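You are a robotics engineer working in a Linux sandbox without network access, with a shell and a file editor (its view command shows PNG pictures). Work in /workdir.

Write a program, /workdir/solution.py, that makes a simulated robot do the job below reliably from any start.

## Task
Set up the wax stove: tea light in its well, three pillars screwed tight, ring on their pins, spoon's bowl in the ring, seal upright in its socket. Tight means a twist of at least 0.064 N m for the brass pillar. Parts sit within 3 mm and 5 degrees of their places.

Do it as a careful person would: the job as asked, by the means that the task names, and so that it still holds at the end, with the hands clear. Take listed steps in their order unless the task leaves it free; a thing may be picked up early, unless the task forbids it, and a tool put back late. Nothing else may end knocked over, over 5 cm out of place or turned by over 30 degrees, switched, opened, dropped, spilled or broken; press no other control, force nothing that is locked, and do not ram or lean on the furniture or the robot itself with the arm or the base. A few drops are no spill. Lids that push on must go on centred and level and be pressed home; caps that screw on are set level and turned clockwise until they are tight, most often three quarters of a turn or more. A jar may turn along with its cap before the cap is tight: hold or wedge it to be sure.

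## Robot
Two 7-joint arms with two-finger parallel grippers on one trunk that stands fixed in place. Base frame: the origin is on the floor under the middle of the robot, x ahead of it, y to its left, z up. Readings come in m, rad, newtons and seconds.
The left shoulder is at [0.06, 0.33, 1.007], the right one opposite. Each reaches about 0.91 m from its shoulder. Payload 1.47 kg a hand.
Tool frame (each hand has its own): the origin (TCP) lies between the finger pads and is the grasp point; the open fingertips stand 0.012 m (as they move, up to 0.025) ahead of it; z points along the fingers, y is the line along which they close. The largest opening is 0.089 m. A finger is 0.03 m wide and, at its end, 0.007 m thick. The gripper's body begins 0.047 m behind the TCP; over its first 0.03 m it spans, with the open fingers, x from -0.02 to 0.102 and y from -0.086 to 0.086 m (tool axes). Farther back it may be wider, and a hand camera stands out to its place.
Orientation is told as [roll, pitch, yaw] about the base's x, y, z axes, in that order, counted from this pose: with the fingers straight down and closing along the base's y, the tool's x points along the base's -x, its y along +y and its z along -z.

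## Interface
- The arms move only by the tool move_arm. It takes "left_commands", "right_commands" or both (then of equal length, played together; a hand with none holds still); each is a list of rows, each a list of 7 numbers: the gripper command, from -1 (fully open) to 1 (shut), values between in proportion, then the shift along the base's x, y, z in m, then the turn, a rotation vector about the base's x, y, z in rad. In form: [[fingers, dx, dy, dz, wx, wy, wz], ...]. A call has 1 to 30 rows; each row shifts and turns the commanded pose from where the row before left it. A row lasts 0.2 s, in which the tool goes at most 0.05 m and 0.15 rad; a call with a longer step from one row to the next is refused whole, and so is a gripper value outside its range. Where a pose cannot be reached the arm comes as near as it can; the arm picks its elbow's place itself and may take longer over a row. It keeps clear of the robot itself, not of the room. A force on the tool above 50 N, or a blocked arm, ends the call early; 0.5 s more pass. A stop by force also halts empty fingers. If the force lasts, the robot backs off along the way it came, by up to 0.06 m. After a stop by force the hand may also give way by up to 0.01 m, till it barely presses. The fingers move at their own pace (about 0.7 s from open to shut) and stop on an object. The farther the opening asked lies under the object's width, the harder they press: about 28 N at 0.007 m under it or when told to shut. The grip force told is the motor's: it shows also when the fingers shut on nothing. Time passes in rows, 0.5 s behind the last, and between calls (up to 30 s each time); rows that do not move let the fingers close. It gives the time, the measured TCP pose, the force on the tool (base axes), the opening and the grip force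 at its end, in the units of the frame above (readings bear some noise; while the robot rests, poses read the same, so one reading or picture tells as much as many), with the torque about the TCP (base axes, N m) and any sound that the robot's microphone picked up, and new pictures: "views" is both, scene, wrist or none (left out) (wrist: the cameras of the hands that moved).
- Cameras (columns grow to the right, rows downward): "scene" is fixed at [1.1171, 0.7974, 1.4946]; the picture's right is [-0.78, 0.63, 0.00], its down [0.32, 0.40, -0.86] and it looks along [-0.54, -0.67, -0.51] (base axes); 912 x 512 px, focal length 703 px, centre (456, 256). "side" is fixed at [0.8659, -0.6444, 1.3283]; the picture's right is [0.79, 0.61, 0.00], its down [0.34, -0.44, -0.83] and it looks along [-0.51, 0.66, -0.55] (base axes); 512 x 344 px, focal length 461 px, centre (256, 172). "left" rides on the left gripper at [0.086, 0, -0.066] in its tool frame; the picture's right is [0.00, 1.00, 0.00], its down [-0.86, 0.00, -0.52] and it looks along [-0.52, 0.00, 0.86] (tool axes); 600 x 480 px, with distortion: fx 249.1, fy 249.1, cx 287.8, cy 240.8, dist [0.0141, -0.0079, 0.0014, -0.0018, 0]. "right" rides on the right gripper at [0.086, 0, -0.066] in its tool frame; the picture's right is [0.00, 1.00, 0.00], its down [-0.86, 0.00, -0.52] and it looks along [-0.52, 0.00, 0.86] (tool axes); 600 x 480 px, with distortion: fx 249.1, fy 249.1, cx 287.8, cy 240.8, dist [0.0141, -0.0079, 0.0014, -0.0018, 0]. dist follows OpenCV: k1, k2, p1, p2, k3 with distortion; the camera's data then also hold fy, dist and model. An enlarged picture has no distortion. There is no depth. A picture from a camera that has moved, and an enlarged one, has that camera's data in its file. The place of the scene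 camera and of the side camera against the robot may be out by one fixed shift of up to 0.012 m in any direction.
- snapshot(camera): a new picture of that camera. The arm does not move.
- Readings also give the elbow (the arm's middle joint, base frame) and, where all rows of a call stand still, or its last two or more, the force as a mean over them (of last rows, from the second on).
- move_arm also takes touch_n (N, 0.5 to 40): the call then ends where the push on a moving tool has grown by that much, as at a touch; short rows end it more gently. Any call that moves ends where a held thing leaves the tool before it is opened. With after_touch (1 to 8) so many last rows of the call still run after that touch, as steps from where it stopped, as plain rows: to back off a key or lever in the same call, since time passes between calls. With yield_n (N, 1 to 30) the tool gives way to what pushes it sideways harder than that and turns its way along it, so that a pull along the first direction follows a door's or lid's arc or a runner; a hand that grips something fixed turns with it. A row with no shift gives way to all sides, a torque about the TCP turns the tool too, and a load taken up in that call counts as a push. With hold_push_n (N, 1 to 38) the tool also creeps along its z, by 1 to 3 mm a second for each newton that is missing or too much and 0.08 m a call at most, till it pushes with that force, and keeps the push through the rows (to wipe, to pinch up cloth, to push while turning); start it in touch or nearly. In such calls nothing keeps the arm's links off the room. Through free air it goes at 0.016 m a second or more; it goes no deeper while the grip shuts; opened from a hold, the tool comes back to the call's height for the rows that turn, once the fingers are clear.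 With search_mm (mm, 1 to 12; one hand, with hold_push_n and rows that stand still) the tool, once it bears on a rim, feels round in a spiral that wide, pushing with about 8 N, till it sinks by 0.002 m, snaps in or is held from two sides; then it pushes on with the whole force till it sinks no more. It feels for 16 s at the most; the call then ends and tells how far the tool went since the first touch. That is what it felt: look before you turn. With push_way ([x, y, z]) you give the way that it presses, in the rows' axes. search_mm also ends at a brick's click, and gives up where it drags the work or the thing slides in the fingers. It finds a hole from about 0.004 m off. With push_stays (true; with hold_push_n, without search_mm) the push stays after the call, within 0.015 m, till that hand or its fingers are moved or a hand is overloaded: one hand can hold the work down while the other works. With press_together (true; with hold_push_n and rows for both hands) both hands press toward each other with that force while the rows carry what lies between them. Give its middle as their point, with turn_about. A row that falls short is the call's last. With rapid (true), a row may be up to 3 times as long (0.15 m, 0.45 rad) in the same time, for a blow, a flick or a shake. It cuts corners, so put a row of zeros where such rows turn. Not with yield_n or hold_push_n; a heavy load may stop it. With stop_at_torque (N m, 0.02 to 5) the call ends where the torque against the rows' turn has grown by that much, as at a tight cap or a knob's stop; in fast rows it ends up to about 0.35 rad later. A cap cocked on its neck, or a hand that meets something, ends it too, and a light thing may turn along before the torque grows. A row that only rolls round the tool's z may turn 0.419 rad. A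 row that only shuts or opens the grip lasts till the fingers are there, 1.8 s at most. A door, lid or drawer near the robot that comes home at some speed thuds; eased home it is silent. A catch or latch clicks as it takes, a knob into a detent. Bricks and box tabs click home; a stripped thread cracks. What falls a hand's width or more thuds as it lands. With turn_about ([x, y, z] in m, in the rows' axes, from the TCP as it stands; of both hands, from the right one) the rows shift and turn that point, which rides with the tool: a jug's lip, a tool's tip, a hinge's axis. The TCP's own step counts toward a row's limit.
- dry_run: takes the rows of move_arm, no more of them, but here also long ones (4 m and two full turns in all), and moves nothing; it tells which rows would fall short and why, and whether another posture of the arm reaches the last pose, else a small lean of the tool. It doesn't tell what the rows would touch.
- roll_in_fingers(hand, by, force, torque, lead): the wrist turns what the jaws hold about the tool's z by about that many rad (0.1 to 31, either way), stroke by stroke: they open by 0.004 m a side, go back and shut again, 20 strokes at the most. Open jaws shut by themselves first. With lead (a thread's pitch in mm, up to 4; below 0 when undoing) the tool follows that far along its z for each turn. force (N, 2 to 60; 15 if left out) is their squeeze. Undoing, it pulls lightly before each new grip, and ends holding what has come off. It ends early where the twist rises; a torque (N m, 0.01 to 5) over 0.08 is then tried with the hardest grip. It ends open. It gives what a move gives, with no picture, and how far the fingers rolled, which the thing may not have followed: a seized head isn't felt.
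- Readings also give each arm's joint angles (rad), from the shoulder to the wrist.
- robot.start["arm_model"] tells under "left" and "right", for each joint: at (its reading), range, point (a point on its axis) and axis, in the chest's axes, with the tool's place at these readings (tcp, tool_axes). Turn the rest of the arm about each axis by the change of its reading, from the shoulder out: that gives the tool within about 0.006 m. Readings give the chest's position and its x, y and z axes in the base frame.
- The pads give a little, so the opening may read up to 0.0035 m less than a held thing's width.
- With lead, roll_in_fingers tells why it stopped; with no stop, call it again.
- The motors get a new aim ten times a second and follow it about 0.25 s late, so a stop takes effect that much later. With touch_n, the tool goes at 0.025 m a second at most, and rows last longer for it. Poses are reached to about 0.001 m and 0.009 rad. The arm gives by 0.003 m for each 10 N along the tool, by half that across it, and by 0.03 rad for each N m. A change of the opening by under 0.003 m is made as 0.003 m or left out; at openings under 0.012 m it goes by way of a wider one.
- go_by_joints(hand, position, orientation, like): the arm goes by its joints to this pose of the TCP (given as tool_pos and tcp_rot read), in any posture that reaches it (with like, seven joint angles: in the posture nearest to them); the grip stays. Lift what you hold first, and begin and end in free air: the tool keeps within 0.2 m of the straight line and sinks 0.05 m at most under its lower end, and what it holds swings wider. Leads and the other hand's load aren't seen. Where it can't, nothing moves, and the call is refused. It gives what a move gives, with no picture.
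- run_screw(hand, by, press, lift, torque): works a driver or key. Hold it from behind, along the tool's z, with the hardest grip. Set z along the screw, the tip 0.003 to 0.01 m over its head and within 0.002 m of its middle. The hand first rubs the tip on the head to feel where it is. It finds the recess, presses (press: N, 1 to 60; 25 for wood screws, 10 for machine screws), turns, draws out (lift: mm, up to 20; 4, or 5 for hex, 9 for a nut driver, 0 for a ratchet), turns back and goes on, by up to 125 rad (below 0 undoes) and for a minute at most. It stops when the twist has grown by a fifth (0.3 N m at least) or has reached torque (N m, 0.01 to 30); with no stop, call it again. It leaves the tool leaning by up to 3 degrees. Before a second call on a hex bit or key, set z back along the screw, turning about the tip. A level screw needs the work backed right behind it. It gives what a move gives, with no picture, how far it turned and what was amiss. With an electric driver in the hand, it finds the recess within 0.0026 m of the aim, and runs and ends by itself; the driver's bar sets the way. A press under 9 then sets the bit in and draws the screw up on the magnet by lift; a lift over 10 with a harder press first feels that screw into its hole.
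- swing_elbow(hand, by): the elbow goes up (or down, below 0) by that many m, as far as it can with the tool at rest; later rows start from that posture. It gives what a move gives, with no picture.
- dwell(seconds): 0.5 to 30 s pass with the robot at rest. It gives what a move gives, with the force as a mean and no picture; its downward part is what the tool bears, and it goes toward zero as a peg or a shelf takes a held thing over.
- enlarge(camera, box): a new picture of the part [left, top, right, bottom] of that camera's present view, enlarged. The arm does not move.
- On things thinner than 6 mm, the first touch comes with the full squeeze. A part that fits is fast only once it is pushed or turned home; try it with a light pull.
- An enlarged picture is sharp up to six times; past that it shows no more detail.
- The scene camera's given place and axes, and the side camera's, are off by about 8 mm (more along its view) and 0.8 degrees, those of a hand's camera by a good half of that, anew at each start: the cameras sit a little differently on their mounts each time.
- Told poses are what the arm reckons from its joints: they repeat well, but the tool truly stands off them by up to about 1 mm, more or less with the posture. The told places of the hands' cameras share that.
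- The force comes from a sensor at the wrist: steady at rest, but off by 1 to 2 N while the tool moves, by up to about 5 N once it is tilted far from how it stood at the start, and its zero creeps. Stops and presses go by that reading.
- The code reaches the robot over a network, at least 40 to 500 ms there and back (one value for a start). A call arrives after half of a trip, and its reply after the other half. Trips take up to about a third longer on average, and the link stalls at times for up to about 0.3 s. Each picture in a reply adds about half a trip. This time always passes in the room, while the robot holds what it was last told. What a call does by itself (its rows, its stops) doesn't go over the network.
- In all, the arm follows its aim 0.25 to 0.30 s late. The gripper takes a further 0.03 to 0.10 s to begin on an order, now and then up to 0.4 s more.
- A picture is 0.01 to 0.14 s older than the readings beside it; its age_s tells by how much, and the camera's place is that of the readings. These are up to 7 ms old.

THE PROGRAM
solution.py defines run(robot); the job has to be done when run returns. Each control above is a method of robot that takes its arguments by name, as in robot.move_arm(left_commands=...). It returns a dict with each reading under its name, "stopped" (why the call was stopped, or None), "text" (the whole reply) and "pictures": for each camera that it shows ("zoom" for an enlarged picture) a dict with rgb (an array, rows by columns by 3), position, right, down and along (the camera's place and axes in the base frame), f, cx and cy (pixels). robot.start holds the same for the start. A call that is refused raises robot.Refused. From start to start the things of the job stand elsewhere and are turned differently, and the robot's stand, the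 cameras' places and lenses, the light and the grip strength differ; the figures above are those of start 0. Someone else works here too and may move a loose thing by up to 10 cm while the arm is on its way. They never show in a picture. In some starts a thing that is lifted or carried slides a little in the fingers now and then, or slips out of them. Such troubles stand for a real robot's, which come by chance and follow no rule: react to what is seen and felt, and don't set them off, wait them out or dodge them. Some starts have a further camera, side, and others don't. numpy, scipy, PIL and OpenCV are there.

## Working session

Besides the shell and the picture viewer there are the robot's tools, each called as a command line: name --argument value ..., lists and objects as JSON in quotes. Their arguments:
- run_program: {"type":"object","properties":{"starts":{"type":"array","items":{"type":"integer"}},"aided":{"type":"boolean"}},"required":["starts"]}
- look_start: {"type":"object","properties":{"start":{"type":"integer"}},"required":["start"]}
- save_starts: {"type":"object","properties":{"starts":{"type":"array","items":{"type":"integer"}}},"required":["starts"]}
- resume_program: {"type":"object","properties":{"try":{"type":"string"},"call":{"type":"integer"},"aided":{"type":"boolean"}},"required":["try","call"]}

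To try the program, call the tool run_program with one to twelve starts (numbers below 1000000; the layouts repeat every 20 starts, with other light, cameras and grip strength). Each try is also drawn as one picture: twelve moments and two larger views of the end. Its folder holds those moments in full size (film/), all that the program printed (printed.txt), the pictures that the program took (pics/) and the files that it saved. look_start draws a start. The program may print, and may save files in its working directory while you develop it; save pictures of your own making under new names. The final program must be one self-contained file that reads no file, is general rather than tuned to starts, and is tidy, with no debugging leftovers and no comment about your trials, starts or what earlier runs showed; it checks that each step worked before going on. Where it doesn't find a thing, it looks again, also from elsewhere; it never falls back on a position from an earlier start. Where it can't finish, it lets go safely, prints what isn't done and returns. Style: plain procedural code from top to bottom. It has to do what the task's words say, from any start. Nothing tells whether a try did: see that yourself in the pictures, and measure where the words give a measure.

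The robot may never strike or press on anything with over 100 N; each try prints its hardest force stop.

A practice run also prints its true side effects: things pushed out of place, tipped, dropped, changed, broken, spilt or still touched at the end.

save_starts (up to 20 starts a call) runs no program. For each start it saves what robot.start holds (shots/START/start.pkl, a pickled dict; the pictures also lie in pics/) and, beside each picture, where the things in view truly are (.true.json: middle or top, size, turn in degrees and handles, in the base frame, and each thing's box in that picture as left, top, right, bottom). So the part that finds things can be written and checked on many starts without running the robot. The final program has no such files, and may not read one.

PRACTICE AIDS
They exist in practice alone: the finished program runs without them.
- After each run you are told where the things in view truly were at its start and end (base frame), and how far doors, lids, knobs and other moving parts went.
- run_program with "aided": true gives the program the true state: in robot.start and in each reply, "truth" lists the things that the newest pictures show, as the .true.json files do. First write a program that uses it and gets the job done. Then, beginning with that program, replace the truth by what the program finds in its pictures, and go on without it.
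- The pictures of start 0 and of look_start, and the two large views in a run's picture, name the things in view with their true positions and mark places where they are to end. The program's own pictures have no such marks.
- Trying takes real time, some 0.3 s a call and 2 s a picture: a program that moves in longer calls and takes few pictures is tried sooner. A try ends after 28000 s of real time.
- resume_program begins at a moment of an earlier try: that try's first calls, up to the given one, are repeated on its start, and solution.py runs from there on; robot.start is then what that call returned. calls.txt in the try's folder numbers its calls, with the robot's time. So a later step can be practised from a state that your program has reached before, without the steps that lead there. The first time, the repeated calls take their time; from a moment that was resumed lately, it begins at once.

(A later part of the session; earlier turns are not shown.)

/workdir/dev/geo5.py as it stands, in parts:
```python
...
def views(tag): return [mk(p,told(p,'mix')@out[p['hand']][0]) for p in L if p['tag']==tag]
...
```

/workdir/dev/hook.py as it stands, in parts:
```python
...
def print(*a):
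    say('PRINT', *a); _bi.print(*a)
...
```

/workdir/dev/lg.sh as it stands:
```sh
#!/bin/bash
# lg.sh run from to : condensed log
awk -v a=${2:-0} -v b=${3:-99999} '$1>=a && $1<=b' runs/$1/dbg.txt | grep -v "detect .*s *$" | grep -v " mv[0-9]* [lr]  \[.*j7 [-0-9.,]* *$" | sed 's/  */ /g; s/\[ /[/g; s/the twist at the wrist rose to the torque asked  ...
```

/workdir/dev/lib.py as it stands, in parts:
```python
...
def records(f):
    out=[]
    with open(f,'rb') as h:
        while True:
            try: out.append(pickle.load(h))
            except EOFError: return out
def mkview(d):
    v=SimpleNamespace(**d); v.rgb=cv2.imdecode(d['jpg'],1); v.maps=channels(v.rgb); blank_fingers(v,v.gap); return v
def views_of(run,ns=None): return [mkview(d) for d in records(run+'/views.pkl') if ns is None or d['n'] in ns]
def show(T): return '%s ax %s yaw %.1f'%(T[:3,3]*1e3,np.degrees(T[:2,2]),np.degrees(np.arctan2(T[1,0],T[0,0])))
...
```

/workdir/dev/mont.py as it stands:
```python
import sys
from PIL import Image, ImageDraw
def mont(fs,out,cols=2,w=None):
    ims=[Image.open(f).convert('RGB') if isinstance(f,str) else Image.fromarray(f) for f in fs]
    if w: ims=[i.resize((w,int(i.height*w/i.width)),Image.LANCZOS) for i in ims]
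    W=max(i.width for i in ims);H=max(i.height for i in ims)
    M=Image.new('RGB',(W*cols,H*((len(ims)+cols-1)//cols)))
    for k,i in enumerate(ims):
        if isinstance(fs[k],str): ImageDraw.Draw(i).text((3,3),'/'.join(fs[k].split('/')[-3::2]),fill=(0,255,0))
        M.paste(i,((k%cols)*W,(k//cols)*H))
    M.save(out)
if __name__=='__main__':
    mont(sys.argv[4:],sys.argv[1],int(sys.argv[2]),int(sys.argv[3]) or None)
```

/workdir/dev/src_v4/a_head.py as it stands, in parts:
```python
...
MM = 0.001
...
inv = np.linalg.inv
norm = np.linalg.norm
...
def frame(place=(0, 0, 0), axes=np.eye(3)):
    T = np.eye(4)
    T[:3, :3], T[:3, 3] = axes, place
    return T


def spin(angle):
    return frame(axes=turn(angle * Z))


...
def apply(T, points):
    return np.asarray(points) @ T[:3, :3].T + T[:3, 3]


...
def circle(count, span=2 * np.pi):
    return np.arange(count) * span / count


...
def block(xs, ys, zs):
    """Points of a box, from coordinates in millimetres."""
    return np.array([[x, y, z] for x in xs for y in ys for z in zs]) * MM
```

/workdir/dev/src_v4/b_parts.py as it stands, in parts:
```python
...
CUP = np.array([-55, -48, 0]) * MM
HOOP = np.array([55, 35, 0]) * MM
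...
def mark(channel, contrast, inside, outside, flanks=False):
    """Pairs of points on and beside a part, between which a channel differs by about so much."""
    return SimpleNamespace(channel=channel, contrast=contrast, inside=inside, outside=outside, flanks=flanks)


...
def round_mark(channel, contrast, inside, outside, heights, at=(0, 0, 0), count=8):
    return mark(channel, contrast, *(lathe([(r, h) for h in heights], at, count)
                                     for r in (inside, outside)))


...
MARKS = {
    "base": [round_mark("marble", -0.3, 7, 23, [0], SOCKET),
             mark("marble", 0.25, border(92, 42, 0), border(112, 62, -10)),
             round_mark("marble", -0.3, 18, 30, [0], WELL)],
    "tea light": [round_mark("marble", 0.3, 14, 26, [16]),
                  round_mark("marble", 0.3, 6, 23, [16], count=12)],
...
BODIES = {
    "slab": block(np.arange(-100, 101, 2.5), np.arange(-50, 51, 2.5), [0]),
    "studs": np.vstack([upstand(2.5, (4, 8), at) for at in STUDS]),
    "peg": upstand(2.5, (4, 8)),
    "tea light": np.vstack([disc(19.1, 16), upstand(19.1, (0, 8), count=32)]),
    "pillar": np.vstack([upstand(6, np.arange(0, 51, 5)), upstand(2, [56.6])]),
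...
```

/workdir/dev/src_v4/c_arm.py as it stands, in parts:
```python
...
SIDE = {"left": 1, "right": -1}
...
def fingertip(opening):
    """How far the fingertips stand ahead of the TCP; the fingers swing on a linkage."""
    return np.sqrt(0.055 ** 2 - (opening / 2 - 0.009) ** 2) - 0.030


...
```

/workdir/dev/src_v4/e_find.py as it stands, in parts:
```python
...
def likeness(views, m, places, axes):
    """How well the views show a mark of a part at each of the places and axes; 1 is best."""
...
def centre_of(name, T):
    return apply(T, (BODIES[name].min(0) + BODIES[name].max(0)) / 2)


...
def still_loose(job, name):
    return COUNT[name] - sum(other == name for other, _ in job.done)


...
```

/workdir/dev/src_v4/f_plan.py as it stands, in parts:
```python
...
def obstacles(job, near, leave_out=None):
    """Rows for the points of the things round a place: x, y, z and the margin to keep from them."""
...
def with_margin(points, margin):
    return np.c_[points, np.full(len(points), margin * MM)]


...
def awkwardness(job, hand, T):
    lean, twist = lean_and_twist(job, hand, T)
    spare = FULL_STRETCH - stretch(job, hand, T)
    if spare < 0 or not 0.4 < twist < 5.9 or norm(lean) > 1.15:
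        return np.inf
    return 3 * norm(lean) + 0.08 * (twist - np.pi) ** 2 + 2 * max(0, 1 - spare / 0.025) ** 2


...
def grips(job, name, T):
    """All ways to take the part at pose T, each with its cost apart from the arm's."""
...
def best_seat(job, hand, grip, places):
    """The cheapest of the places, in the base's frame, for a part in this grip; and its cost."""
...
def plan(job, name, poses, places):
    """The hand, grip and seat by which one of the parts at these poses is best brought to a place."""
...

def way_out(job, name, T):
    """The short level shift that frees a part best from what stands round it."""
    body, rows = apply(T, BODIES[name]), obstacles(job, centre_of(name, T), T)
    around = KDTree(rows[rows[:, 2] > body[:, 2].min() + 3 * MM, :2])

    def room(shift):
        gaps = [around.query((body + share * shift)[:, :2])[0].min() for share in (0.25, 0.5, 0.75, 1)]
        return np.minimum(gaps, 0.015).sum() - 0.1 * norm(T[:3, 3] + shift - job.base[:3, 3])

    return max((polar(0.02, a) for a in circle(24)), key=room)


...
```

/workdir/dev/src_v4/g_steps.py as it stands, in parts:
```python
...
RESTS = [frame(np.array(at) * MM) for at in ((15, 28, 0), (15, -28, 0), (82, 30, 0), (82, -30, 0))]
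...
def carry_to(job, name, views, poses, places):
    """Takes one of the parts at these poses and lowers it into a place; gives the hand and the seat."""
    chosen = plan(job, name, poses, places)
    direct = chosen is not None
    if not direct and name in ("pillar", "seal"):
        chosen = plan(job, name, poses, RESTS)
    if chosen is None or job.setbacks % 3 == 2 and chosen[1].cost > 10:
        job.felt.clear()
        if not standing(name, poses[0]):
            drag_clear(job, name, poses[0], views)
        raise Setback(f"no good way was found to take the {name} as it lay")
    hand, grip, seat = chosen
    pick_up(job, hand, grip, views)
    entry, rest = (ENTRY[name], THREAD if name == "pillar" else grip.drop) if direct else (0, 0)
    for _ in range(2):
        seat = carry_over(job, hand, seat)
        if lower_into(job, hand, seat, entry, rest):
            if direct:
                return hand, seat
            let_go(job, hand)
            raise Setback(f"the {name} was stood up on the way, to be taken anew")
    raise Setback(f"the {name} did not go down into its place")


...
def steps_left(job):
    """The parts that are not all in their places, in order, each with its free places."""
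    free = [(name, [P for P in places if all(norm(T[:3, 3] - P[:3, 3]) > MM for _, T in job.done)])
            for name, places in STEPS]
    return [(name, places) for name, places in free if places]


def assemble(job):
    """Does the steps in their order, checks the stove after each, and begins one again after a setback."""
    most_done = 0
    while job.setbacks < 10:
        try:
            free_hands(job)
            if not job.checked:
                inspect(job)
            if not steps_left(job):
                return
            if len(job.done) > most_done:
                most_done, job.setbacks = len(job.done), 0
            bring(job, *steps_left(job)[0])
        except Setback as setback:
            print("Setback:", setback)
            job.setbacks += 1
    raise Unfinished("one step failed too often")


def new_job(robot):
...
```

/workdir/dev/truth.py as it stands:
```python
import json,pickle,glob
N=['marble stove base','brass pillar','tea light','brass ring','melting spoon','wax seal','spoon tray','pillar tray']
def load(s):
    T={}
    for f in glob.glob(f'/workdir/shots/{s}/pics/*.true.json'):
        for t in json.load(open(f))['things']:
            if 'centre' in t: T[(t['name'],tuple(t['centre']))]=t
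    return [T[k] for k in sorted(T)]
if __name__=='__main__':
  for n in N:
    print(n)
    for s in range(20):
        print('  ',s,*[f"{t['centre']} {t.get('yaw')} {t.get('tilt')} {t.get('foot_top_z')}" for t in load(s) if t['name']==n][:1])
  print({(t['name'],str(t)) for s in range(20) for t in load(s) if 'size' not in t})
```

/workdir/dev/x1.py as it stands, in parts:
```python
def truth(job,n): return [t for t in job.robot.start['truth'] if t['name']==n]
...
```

View /tmp/m.png

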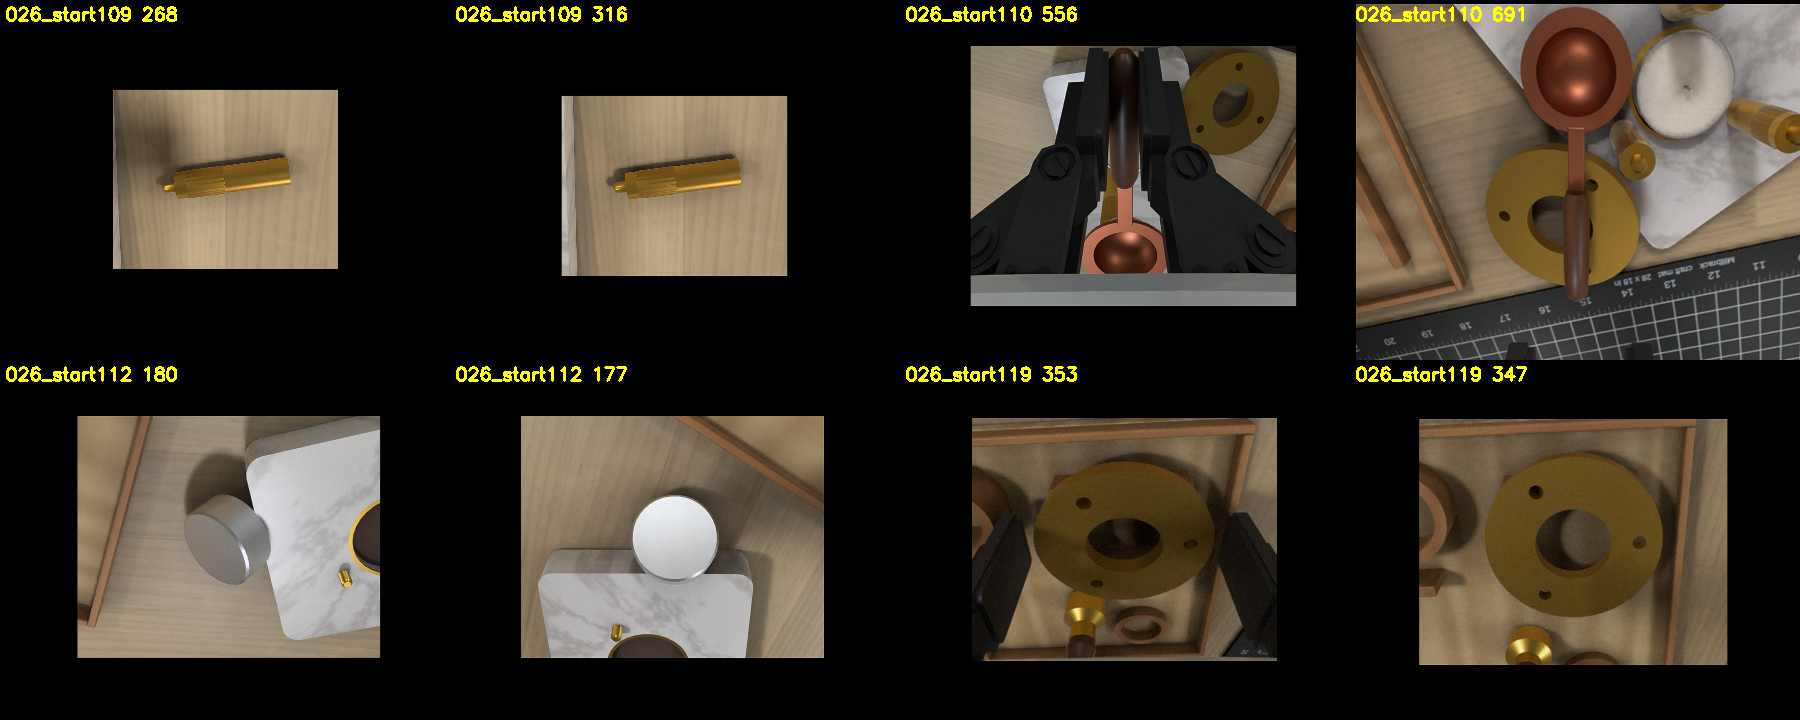

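```bash
cd /workdir && cat > /tmp/a.py <<'E'
exec(open('dev/lib.py').read())
r='runs/026_start109'
S=records(r+'/states.pkl')
TOO_COSTLY=1e9
ks=[k for k,s in enumerate(S) if s[1]['setbacks']>=2 and len(s[1]['done'])==3][:2]
for k in ks:
  job=SimpleNamespace(**S[k][1]); T=job.loose['pillar'][0]; print(show(T),show(job.base)); places=steps_left(job)[0][1]
  others=obstacles(job,centre_of('pillar',T),T); own=with_margin(apply(T,BODIES['pillar']),1.5)
  G=[g for g in grips(job,'pillar',T) if min(awkwardness(job,h,T@inv(g.held)) for h in SIDE)<99]
  for g in sorted(G,key=lambda g:g.cost)[:14]:
    P=T@inv(g.held)
    print('  c%.1f o%.0f b%.1f roll %.2f'%(g.cost,g.opening*1e3,1e3*(fingertip(g.width)-g.point[2]),P[2,1]),show(g.held),np.array([awkwardness(job,h,P) for h in SIDE]),np.array([best_seat(job,h,g,places)[0] for h in SIDE]),np.array([best_seat(job,h,g,RESTS)[0] for h in SIDE]))
E
python3 /tmp/a.py; grep -c dry runs/026_start109/dbg.txt; grep dry runs/026_start109/dbg.txt | head -5;  dev/lg.sh 026_start119 0 9999 200 | grep -A14 "DROP ring" | grep -v "fit base\|detect s"
cat > /tmp/b.py <<'E'
exec(open('dev/lib.py').read())
V=views_of('runs/026_start119',range(356,385))
print([v.n for v in V])
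cv2.imwrite('/tmp/m.png',np.hstack([cv2.resize(v.rgb,(450,360)) for v in V[:4]])[...,::-1])
E
python3 /tmp/b.py
```

```text
[469.13  -0.33 767.23] ax [56.52  9.42] yaw 69.8 [611.62 -22.42 783.06] ax [-1.78  0.  ] yaw -95.1
  c1.3 o26 b3.0 roll 0.00 [47.11  0.    4.7 ] ax [-51.72   0.  ] yaw 1.2 [1.79 1.92] [inf inf] [inf inf]
  c1.4 o26 b3.0 roll 0.00 [-47.11   0.     4.7 ] ax [51.72 -0.  ] yaw -178.8 [1.4  1.37] [inf inf] [inf inf]
  c1.5 o26 b1.5 roll 0.00 [47.11  0.    6.2 ] ax [-51.72   0.  ] yaw 1.2 [1.79 1.92] [inf inf] [inf inf]
  c1.5 o26 b1.5 roll 0.00 [-47.11   0.     6.2 ] ax [51.72 -0.  ] yaw -178.8 [1.4  1.37] [inf inf] [inf inf]
  c1.6 o26 b1.5 roll 0.00 [44.13 -0.    1.  ] ax [-47.46  -0.  ] yaw 1.0 [2.24 2.37] [inf inf] [inf inf]
  c1.6 o26 b1.5 roll 0.00 [-44.13   0.     1.  ] ax [47.46 -0.  ] yaw -179.0 [1.85 1.82] [inf inf] [inf inf]
  c1.7 o26 b3.0 roll -0.00 [24.93  0.   39.5 ] ax [-51.46   0.  ] yaw 178.8 [1.79 1.92] [203.87 204.2 ] [203.64 203.72]
  c1.8 o26 b1.5 roll -0.00 [24.93  0.   41.  ] ax [-51.46   0.  ] yaw 178.8 [1.79 1.92] [203.86 204.15] [203.64 203.71]
  c1.8 o26 b1.5 roll -0.00 [-39.02   0.    -5.13] ax [40.14 -0.  ] yaw -179.3 [2.45 2.42] [inf inf] [inf inf]
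  c1.9 o26 b3.0 roll 0.00 [44.13  0.   -0.5 ] ax [-47.46  -0.  ] yaw 1.0 [2.24 2.37] [inf inf] [inf inf]
  c1.9 o26 b3.0 roll 0.00 [-44.13   0.    -0.5 ] ax [47.46 -0.  ] yaw -179.0 [1.85 1.82] [inf inf] [inf inf]
  c2.1 o26 b1.5 roll -0.00 [-32.79   0.   -10.13] ax [31.21 -0.  ] yaw -179.4 [3.05 3.02] [inf inf] [inf inf]
  c2.6 o26 b3.0 roll -0.00 [-39.02   0.    -6.63] ax [40.14 -0.  ] yaw -179.3 [2.45 2.42] [inf inf] [inf inf]
  c2.6 o26 b3.0 roll 0.00 [36.28  0.    9.87] ax [-51.72   0.  ] yaw 1.2 [1.79 1.91] [inf inf] [inf inf]
[487.16  -5.09 764.83] ax [56.55  9.2 ] yaw -77.7 [611.62 -22.42 783.06] ax [-1.78  0.  ] yaw -95.1
  c1.7 o26 b1.5 roll 0.00 [47.17  0.    6.32] ax [-51.8   0. ] yaw -20.3 [1.8  1.93] [inf inf] [inf inf]
  c1.7 o26 b1.5 roll 0.00 [-47.17   0.     6.32] ax [51.8  0. ] yaw 159.7 [1.4  1.37] [inf inf] [inf inf]
  c1.9 o26 b1.5 roll -0.00 [-44.21   0.     1.11] ax [47.56  0.  ] yaw 164.2 [1.85 1.82] [inf inf] [inf inf]
  c1.9 o26 b1.5 roll 0.00 [44.21  0.    1.11] ax [-47.56   0.  ] yaw -15.8 [2.25 2.38] [inf inf] [inf inf]
  c2.3 o26 b1.5 roll -0.00 [-39.11   0.    -5.04] ax [40.27  0.  ] yaw 167.5 [2.45 2.42] [inf inf] [inf inf]
  c2.5 o26 b3.0 roll 0.00 [-47.17   0.     4.82] ax [51.8  0. ] yaw 159.7 [1.4  1.37] [inf inf] [inf inf]
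  c2.5 o26 b3.0 roll 0.00 [47.17  0.    4.82] ax [-51.8   0. ] yaw -20.3 [1.8  1.93] [inf inf] [inf inf]
  c2.8 o26 b1.5 roll -0.00 [-32.9    0.   -10.06] ax [31.37  0.  ] yaw 169.3 [3.05 3.02] [inf inf] [inf inf]
  c2.9 o26 b1.5 roll 0.00 [36.32  0.   11.45] ax [-51.8   0. ] yaw -20.3 [1.79 1.92] [inf inf] [inf inf]
  c2.9 o26 b1.5 roll 0.00 [-36.32   0.    11.45] ax [51.8  0. ] yaw 159.7 [1.4  1.37] [inf inf] [inf inf]
  c3.2 o26 b1.5 roll 0.00 [34.24  0.    7.8 ] ax [-47.56   0.  ] yaw -15.8 [2.24 2.37] [inf inf] [inf inf]
  c3.2 o26 b1.5 roll -0.00 [-34.24   0.     7.8 ] ax [47.56  0.  ] yaw 164.2 [1.85 1.82] [inf inf] [inf inf]
  c3.7 o26 b1.5 roll -0.00 [-30.68  -0.     3.49] ax [40.27  0.  ] yaw 167.5 [2.45 2.42] [inf inf] [inf inf]
  c4.1 o26 b3.0 roll 0.00 [36.32  0.    9.95] ax [-51.8   0. ] yaw -20.3 [1.79 1.92] [inf inf] [inf inf]
0
 821.2 DROP ring travel 0.90
 824.6 TRUE in hand ring [-25.2 14.8 73.4] est [-0.2 0. 10.1] tilt 70 z 0.82 call 358
 826.0 PRINT Setback: the ring left the fingers
 826.8 BRING ring after call 360
 930.2 #397 go_by_joints r position=[0.3291, -0.4201, 1.0807] orientation=[-0.004, 0.004, -1.824] like=[0.3, -0.7, -0.3, 2.3, -0.2, 1.5, -1.4] [329.1 -420.3 1080.9] F [0.0, -1.5, 0.6] gap 88.7 
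[364, 367, 372, 375, 379, 382]
```

View /tmp/m.png

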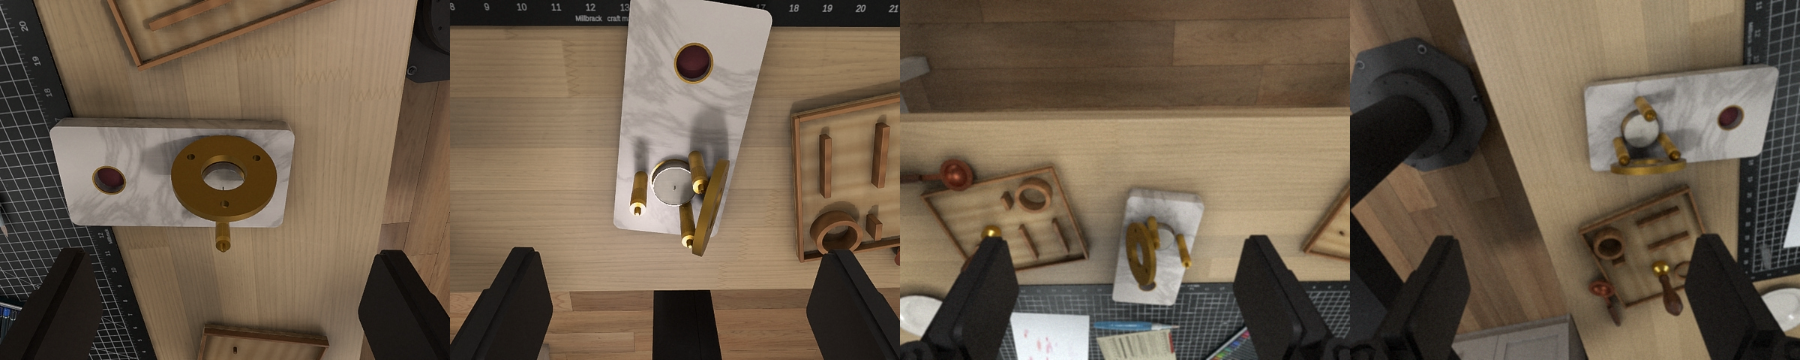

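```bash
cd /workdir && python3 - <<'E'
p='src/f_plan.py'; s=open(p).read()
s=s.replace('''def way_out(''','''def plan_to_turn(job, name, T):
    """A plan to lay a part down where it lies, but turned another way."""
    pivot, rows = frame(centre_of(name, T)), obstacles(job, centre_of(name, T), T)
    around = KDTree(rows[rows[:, 2] > apply(T, BODIES[name])[:, 2].min() + 3 * MM, :3])
    for angle in circle(4)[1:]:
        U = pivot @ spin(angle) @ inv(pivot) @ T
        if around.query(apply(U, BODIES[name]))[0].min() > 4 * MM:
            chosen = plan(job, name, [T], [inv(job.base) @ U])
            if chosen:
                return chosen
    return None


def way_out(''')
open(p,'w').write(s)
p='src/g_steps.py'; s=open(p).read()
s=s.replace("chosen = plan(job, name, poses, RESTS)\n","chosen = plan(job, name, poses, RESTS) or plan_to_turn(job, name, poses[0])\n")
s=s.replace('was stood up on the way, to be taken anew','was set down on the way, to be taken anew')
s=s.replace('''            job.setbacks += 1
''','''            job.setbacks += 1
            if not still_loose(job, "ring"):
                job.checked = False  # what only rests on the pins is easily knocked off
''')
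open(p,'w').write(s)
E
dev/lg.sh 026_start118 0 9999 220 | grep -A200 "DROP ring" | grep "DROP\|PRINT\|PLAN\|TOUCH\|TRUE\|FOUND\|search" | head -40; dev/lg.sh 026_start111 0 9999 220 | grep -A40 "DROP spoon" | grep "DROP\|PRINT\|PLAN\|TOUCH\|TRUE\|FOUND\|search\|fit spoon" | head -12; dev/lg.sh 026_start113 0 9999 220 | grep -A14 "DROP seal";  grep BRING runs/026_start109/dbg.txt | sed -n 5,6p; grep BRING runs/026_start110/dbg.txt | sed -n 9,11p
```

```text
 947.1 DROP ring travel 0.09
 948.6 TRUE in hand ring [-30.2 79.5 108.5] est [0.1 0. 12.2] tilt 0 z 0.783 call 427
 950.0 PRINT Setback: the ring left the fingers
 974.6 FOUND ring [([0.612, -0.267, 0.783], 0)]
 974.6 PLAN ring right 0.4s cost 0.8 open 89 held [-0. -0. 13.7] [0. 0.] yaw 30.7 seat [-42. 0. 50.5] ax [0. 0.] yaw 0.0 lean 0.00 tw 2.21 st 0.482 lean 0.00 tw 2.71 st 0.457
 985.3 #449 mv2 r touch_n=3 [612.6 -266.5 796.5] F [0.2, 0.2, 0.5] gap 88.8 row 2: TOUCH
 986.4 PRINT Setback: the fingers met something beside the ring
1009.9 FOUND ring [([0.612, -0.267, 0.783], 0)]
1009.9 PLAN ring right 0.5s cost 0.7 open 89 held [0. -0. 13.7] [-0. 0.] yaw 90.7 seat [-42. 0. 50.5] ax [0. 0.] yaw -120.0 lean 0.00 tw 1.16 st 0.482 lean 0.00 tw 3.76 st 0.457
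1027.9 TRUE in hand ring [0.3 -0.4 11.7] est [-0.1 -0. 12.5] tilt 0 z 0.797 call 475
1030.6 TRUE in hand ring [-33.8 21.6 108.7] est [-0.1 -0. 12.5] tilt 4 z 0.783 call 477
1030.6 PRINT Setback: the ring left the fingers
1054.9 FOUND ring [([0.609, -0.254, 0.783], 4)]
1054.9 PLAN ring right 0.6s cost 1.2 open 89 held [0. 0. 13.7] [-0. -0.] yaw 100.7 seat [-42. 0. 50.5] ax [0. 0.] yaw -120.0 lean 0.07 tw 1.18 st 0.478 lean 0.00 tw 3.59 st 0.457
1065.7 #498 mv2 r touch_n=3 [609.2 -254.2 798.1] F [0.0, -0.4, 0.8] gap 88.8 row 2: TOUCH
1066.8 PRINT Setback: the fingers met something beside the ring
1089.0 FOUND ring [([0.609, -0.254, 0.783], 4)]
1089.0 PLAN ring right 0.5s cost 1.9 open 89 held [-0. -0. 13.7] [0. 0.] yaw -19.3 seat [-42. 0. 50.5] ax [0. 0.] yaw 0.0 lean 0.07 tw 3.28 st 0.479 lean 0.00 tw 3.59 st 0.457
1101.7 #519 mv3 r touch_n=3 [609.7 -254.8 794.3] F [0.0, 0.1, 0.3] gap 88.8 row 3: TOUCH
1102.7 PRINT Setback: the fingers met something beside the ring
1126.5 FOUND ring [([0.609, -0.254, 0.783], 4)]
1144.9 #546 mv9 r touch_n=3 [630.6 -240.5 810.6] F [0.1, 0.2, 0.6] gap 0.0 row 7: TOUCH
1146.9 PRINT Setback: no good way was found to take the ring as it lay
1170.4 FOUND ring [([0.607, -0.24, 0.782], 10)]
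1170.4 PLAN ring right 0.6s cost 0.3 open 89 held [0. 0. 13.7] [-0. -0.] yaw -32.8 seat [-42. 0. 50.5] ax [0. 0.] yaw 0.0 lean 0.18 tw 3.48 st 0.488 lean 0.00 tw 3.82 st 0.457
1187.9 TRUE in hand ring [-0.2 0.6 10.6] est [0.1 -0. 10.9] tilt 10 z 0.797 call 573
1200.2 #585 mv8 r touch_n=3 [520. -81.5 852.1] F [0.5, 0.1, -2.2] gap 77.2 row 4: TOUCH
1204.8 #587 mv3 r hold_push_n=5 search_mm=3 [521. -81.7 845.9] F [0.2, 0.7, -1.6] gap 77.2 row 3: it sank and bears again, or is held from two sides; the commanded pose is now the measured the right tool went since the f
1235.9 FOUND spoon [([0.5, -0.387, 0.767], 14)]
1235.9 PLAN spoon right 1.9s cost 3.0 open 26 held [91.9 0.6 16.7] [-5.3 -12.1] yaw 180.0 seat [-42. 0. 57.5] ax [0. 0.] yaw 180.0 lean 0.00 tw 1.13 st 0.388 lean 0.23 tw 3.25 st 0.392
1255.3 TRUE in hand spoon [49.9 0.7 21.2] est [49.7 1. 21.9] tilt 14 z 0.782 call 621
1256.7 DROP spoon travel 0.97
1260.3 TRUE in hand spoon [45.1 65.3 113.4] est [49.7 1. 21.9] tilt 20 z 0.783 call 623
1261.3 PRINT Setback: the spoon left the fingers
1281.1 FOUND spoon [([0.485, -0.144, 0.782], 18)]
1281.1 PLAN spoon right 1.8s cost 1.9 open 26 held [99.7 -0.5 47.5] [14.6 9.7] yaw -180.0 seat [-42. 0. 57.5] ax [0. 0.] yaw 180.0 lean 0.00 tw 4.21 st 0.362 lean 0.31 tw 3.27 st 0.297
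1302.8 TRUE in hand spoon [58.4 -1. 37.2] est [58.2 -0.9 37.8] tilt 18 z 0.797 call 651
1320.0 TRUE in hand spoon [59. -0.2 34.1] est [58. -0.5 37.9] tilt 5 z 0.837 call 667
1340.0 FOUND seal [([0.626, -0.367, 0.809], 0)]
1340.0 PLAN seal right 0.3s cost 0.1 open 38 held [0. 0. 77.9] [-0. -0.] yaw 0.5 seat [58. 0. -10.] ax [0. 0.] yaw 0.0 lean 0.00 tw 3.08 st 0.499 lean 0.00 tw 3.23 st 0.554
1069.0 DROP spoon up 0.30
1071.1 TRUE in hand spoon [-14. -26.6 122.4] est [-22.5 -0.6 20.9] tilt 2 z 0.777 call 486
1073.0 PRINT Setback: the spoon left the fingers
1097.0 FOUND spoon [([0.616, -0.278, 0.777], 2)]
1097.0 PLAN spoon right 2.6s cost 6.3 open 26 held [-92. 0. 23.1] [1.5 -0.1] yaw -0.0 seat [-42. 0. 57.5] ax [0. 0.] yaw 160.2 lean 0.00 tw 3.07 st 0.534 lean 0.03 tw 1.27 st 0.506
1108.1 fit spoon [505] [574.3 -285.1 779.5] [2.1 0.3] yaw 9.6 q 0.88 moved [-0.2 -0.2 -0.6] ERR [0.1 -0. -0.8] t2
1108.1 fit spoon [497, 500, 505] [574.5 -285. 780. ] [1.4 0.5] yaw 9.5 q 0.86 moved [0. -0. -0.1] ERR [0.4 0.1 0.1] t2
1113.5 #507 mv3 r touch_n=3 [665.2 -269.7 809.1] F [-0.4, 0.5, 0.4] gap 25.6 row 3: TOUCH
1114.7 PRINT Setback: the fingers met something beside the spoon
1135.7 FOUND spoon [([0.641, -0.259, 0.775], 5)]
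1135.7 PLAN spoon right 3.2s cost 8.5 open 56 held [5. -0. 20.5] [-0. 0.] yaw 138.9 seat [-42. 0. 57.5] ax [0. 0.] yaw -170.1 lean 0.09 tw 0.63 st 0.497 lean 0.00 tw 4.47 st 0.535
1148.0 fit spoon [527] [599. -267.3 780.6] [5. 2.2] yaw 10.9 q 0.98 moved [-0.3 0.2 0.5] ERR [-0.6 -0.3 -0.1] t5
1001.7 DROP seal travel 0.68
1004.0 TRUE in hand seal [8.1 122.8 170. ] est [0.2 -0.1 36.4] tilt 72 z 0.784 call 488
1004.0 #488 mv8 r [408.8 -116.5 953.9] F [0.2, -0.9, 0.0] gap 29.3 heard: thud
1005.2 TRUE in hand seal [7.7 124.2 172. ] est [0.2 -0.1 36.4] tilt 76 z 0.782 call 489
1005.2 PRINT Setback: the seal left the fingers
1005.2 BRING seal after call 489
1013.8 detect seal [493, 496] 5.0s r0.41 [565.6 -98. 803.3] [-60.1 3.6] yaw 172.4 ERR [60.2 130.7 42.1] t76
1027.6 detect seal [499, 502] 2.8s r0.47 [470.5 -127. 799. ] [33.4 32.8] yaw 38.2 ERR [24.6 121.8 43.7] t76
1027.6 FOUND seal [([0.469, -0.226, 0.782], 76)]
1039.8 fit seal [506] [470.5 -127. 799. ] [33.4 32.8] yaw 38.2 q 0.00 moved [0. 0. 0.] ERR [24.6 121.8 43.7] t76
1039.8 PRINT Setback: the seal is not where it was seen
1039.8 BRING seal after call 506
1052.0 detect seal [510, 513] 5.6s r0.57 [454.2 -86.8 799.1] [51.3 -3.6] yaw 2.2 ERR [17.9 136.5 43.3] t76
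1074.7 detect seal [522, 525] 3.2s r0.61 [523.5 -141.4 799.2] [-13.5 49.6] yaw 105.4 ERR [44.7 116.6 42.6] t76
1094.1 detect seal [534, 537] 5.7s r0.46 [441.1 -198.8 773.7] [44.7 -42.7] yaw -40.4 ERR [1.6 -1.3 0.6] t76
 479.7 BRING pillar after call 204
 519.5 BRING pillar after call 225
 763.3 BRING ring after call 357
 833.9 BRING spoon after call 405
 891.2 BRING spoon after call 440
```

```bash
cd /workdir && cat > /tmp/a.py <<'E'
exec(open('dev/lib.py').read())
for r in sorted(glob.glob('runs/01[456]_start*')+glob.glob('runs/026_*')):
    S=records(r+'/states.pkl'); job=SimpleNamespace(**S[0][1]); L=int(r.split('start')[1])%20
    tt={t['name']:t for t in truth(L) if 'tray' in t['name']}
    D=records(r+'/views.pkl'); D=[d for d in D if d['n']<=S[0][0]]
    o=[]
    for n,t in tt.items():
        F=[(k,T) for k,T in job.fixed if norm(T[:2,3]-t['centre'][:2])<.02]
        P=frame(np.r_[t['centre'][:2],job.table])@spin(np.radians(t['yaw']))
        tr=[T for k,T in F if k=='tray']
        if tr: P=max((tr[0],tr[0]@spin(np.pi)),key=lambda U:U[:3,0]@P[:3,0])
        hand='right' if n=='spoon tray' else 'left'
        V=[mkview(d) for d in [d for d in D if d['hand']==hand][-2:]]
        sc=[[round(float(likeness(V,m,U[None,:3,3],U[:3,:3])[0]),2) for m in MARKS['fittings']] for U in (P,P@spin(np.pi))]
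        o.append('%s %s e%.1f %s'%(n[:3],''.join(k[0] for k,_ in F),1e3*norm(P[:2,3]-t['centre'][:2]),sc))
    print(r[5:],L,' | '.join(sorted(o)[::-1]),len(job.fixed))
E
python3 /tmp/a.py
```

```text
014_start50 10 spo ttf e1.7 [[0.89, 1.0], [-0.03, -0.3]] | pil tt e0.5 [[0.11, -0.94], [-0.0, -0.16]] 5
015_start51 11 spo ttf e1.5 [[0.66, 0.67], [-0.07, 0.13]] 5
015_start52 12 spo ttf e1.2 [[0.66, 1.0], [-0.21, 0.09]] | pil tt e0.9 [[-0.22, -0.92], [-0.15, 0.22]] 5
015_start53 13 spo ttf e0.3 [[0.49, 0.13], [-0.15, 0.15]] | pil tt e0.7 [[-0.07, -0.92], [-0.11, 0.16]] 7
015_start54 14 spo ttf e0.3 [[0.7, 0.95], [0.28, 0.33]] | pil tt e0.7 [[-0.16, -0.94], [0.21, 0.13]] 5
015_start55 15 spo ttf e0.1 [[0.9, 0.08], [0.3, -0.02]] | pil tt e3.7 [[-0.08, -0.91], [-0.08, 0.12]] 5
015_start56 16 spo ttf e0.7 [[0.87, 1.0], [-0.08, -0.6]] | pil tt e0.4 [[0.06, -0.86], [0.0, 0.08]] 5
015_start57 17 spo ttf e0.2 [[0.63, 0.99], [-0.25, -0.05]] | pil tt e0.3 [[0.09, -0.93], [-0.04, 0.11]] 5
015_start58 18 spo ttf e0.7 [[0.57, -0.26], [0.06, -0.13]] | pil tt e0.7 [[-0.15, -0.91], [-0.11, 0.07]] 5
015_start61 1 spo ttf e0.5 [[0.65, 0.34], [0.26, 0.05]] | pil tt e1.3 [[-0.21, -0.91], [0.29, 0.11]] 5
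015_start62 2 spo ttf e0.1 [[0.59, 1.0], [-0.1, 0.04]] | pil tt e0.4 [[0.05, -0.9], [-0.0, 0.09]] 5
015_start65 5 spo ttf e0.6 [[0.51, 0.88], [0.06, 0.07]] | pil tt e0.3 [[-0.1, -0.9], [-0.01, 0.15]] 5
015_start66 6 spo ttf e1.0 [[0.68, 1.0], [-0.14, 0.0]] | pil tt e0.1 [[0.15, -0.92], [-0.07, -0.0]] 5
016_start100 0 spo ttf e0.3 [[0.88, 0.99], [-0.1, -0.4]] | pil tt e0.5 [[-0.02, -0.93], [-0.08, 0.16]] 5
016_start101 1 spo ttf e0.6 [[0.64, 0.31], [0.26, 0.06]] | pil tt e3.5 [[-0.21, -0.89], [0.37, 0.09]] 5
016_start102 2 spo ttf e0.7 [[0.56, 0.99], [-0.06, 0.06]] | pil tt e1.2 [[0.03, -0.91], [-0.02, 0.11]] 5
016_start103 3 spo ttf e0.6 [[0.65, 0.99], [0.01, 0.07]] | pil tt e0.9 [[-0.12, -0.89], [-0.07, 0.21]] 5
016_start104 4 spo ttf e1.4 [[0.58, 0.89], [0.2, 0.22]] | pil tt e1.0 [[-0.49, -0.88], [-0.03, 0.2]] 5
016_start105 5 spo ttf e1.0 [[0.61, 0.91], [0.05, 0.06]] | pil tt e0.7 [[-0.09, -0.92], [0.07, 0.14]] 5
016_start106 6 spo ttf e0.7 [[0.69, 1.0], [-0.17, 0.1]] | pil tt e1.2 [[0.2, -0.94], [-0.12, -0.0]] 5
016_start107 7 spo ttf e0.2 [[0.71, 0.84], [0.17, 0.18]] | pil tt e0.8 [[-0.05, -0.93], [0.09, 0.09]] 5
026_start108 8 spo ttf e0.1 [[0.6, 0.98], [0.44, 0.09]] | pil tt e0.9 [[-0.13, -0.93], [0.0, 0.19]] 5
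026_start109 9 spo ttf e0.4 [[0.88, 1.0], [-0.25, -0.39]] | pil tt e0.3 [[0.18, -0.86], [0.12, 0.05]] 5
026_start110 10 spo ttf e0.8 [[0.89, 1.0], [-0.04, -0.3]] | pil tt e2.4 [[0.1, -0.88], [-0.08, -0.0]] 5
026_start111 11 spo ttf e0.3 [[0.63, 0.7], [0.07, 0.26]] 5
026_start112 12 spo ttf e0.7 [[0.65, 1.0], [-0.2, 0.05]] | pil tt e0.6 [[-0.21, -0.93], [-0.1, 0.25]] 5
026_start113 13 spo ttf e0.4 [[0.58, 0.16], [-0.16, 0.18]] | pil tt e0.4 [[-0.02, -0.88], [-0.12, 0.14]] 5
026_start118 18 spo tt e0.6 [[0.5, -0.19], [0.07, 0.05]] | pil tt e1.8 [[-0.22, -0.99], [-0.03, 0.14]] 4
026_start119 19 spo ttf e1.2 [[0.73, 0.86], [0.19, 0.31]] | pil tt e1.1 [[-0.09, -0.86], [0.22, 0.16]] 5
```

```bash
cd /workdir && grep -h "detect tray" runs/026*/dbg.txt | sed 's/ax \[[^]]*\]//g; s/  */ /g' | cut -c1-150; grep -h "detect tray" runs/015_start53/dbg.txt | cut -c1-250; cat > /tmp/a.py <<'E'
exec(open('dev/lib.py').read())
M=[round_mark("red", 0.1, 19.5, 32, [26], CUP,12),round_mark("red", 0.1, 15.8, 27, [14], HOOP,12),round_mark("light", 0.3, 19.5, 10, [26], CUP,12),mark("red",0.1,block((-18,-18),(-55,-41),[26]),block((-26,-8),(-55,-41),[26]))]
A=[];B=[]
for r in sorted(glob.glob('runs/01[456]_start*')+glob.glob('runs/026_*')):
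    S=records(r+'/states.pkl'); job=SimpleNamespace(**S[0][1]); L=int(r.split('start')[1])%20
    tt={t['name']:t for t in truth(L) if 'tray' in t['name']}
    D=records(r+'/views.pkl'); D=[d for d in D if d['n']<=S[0][0]]
    for n,t in tt.items():
        P=frame(np.r_[t['centre'][:2],job.table])@spin(np.radians(t['yaw']))
        tr=[T for k,T in job.fixed if k=='tray' and norm(T[:2,3]-t['centre'][:2])<.02]
        if tr: P=max((tr[0],tr[0]@spin(np.pi)),key=lambda U:U[:3,0]@P[:3,0])
        hand='right' if n=='spoon tray' else 'left'
        V=[mkview(d) for d in [d for d in D if d['hand']==hand][-2:]]
        sc=[[float(likeness(V,m,U[None,:3,3],U[:3,:3])[0]) for m in M] for U in (P,P@spin(np.pi))]
        if n=='spoon tray': A.append(sc[0]); B.append(sc[1])
        else: B+=sc
A,B=np.array(A),np.array(B); print(A.min(0),B.max(0))
for c in ([0,1],[0,1,2],[0,1,3],[0,1,2,3]): print(c,np.sort(A[:,c].mean(1))[:3],np.sort(B[:,c].mean(1))[-3:])
E
python3 /tmp/a.py
```

```text
 41.0 detect tray [25, 28] 0.9s r0.67 [ 543.1 -201. 759.3] yaw -91.4 
 77.9 detect tray [47, 50] 0.9s r0.60 [562.5 264.3 759. ] yaw 88.8 
 42.5 detect tray [25, 28] 0.9s r0.64 [ 513.4 -238.9 760.9] yaw -85.8 
 82.7 detect tray [47, 50] 1.0s r0.74 [521.8 249.8 759.1] yaw 115.9 
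 41.5 detect tray [25, 28] 1.2s r0.69 [ 512.4 -115.4 759.5] yaw -89.6 
 77.1 detect tray [47, 50] 1.1s r0.60 [495.6 346.7 758.6] yaw -95.6 
 45.7 detect tray [26, 29] 1.4s r0.61 [ 632.7 -232.9 759.3] yaw -88.7 
 83.8 detect tray [48, 51] 1.1s r0.56 [640.1 270.9 759.2] yaw -88.7 
 37.3 detect tray [25, 28] 1.1s r0.67 [ 502. -191.7 759. ] yaw -85.5 
 71.7 detect tray [47, 50] 1.2s r0.69 [525.5 283.3 758.5] yaw 74.2 
 44.2 detect tray [26, 29] 1.1s r0.61 [ 484.4 -326.1 759.8] yaw 83.1 
 82.9 detect tray [48, 51] 1.0s r0.62 [462.8 193.6 759.2] yaw 96.3 | r0.24 [830.9 103.3 759.6] yaw -27.8 
 44.7 detect tray [27, 30] 1.0s r0.58 [ 589.6 -312.5 759.1] yaw -88.7 
 82.5 detect tray [49, 52] 1.2s r0.65 [577.3 164.2 758.8] yaw -111.2 
 44.3 detect tray [26, 29] 0.8s r0.55 [ 631.4 -157. 758.8] yaw -77.9 
 81.0 detect tray [48, 51] 1.2s r0.55 [629.9 375.1 760.4] yaw 75.1 
  46.3    detect tray [26, 29] 0.8s [0.86 0.86 0.19 0.31 0.41 0.43 0.26] [ 484.2 -325.7  759.5] ax [-0.   0.3] yaw 83.1 
  83.9    detect tray [48, 51] 1.3s [0.83 0.83 0.8  0.47 0.3  0.35 0.57] [462.5 193.6 759.1] ax [-0.1  0.2] yaw 96.1  | [830.3 101.6 759. ] ax [-0.6  0.2] yaw -28.7 
[0.52 0.54 0.46 0.27] [0.62 0.74 0.38 0.15]
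[0, 1] [0.63 0.67 0.67] [0.39 0.41 0.44]
[0, 1, 2] [0.7  0.72 0.75] [0.29 0.32 0.34]
[0, 1, 3] [0.68 0.71 0.72] [0.25 0.27 0.35]
[0, 1, 2, 3] [0.73 0.75 0.76] [0.21 0.25 0.27]
```

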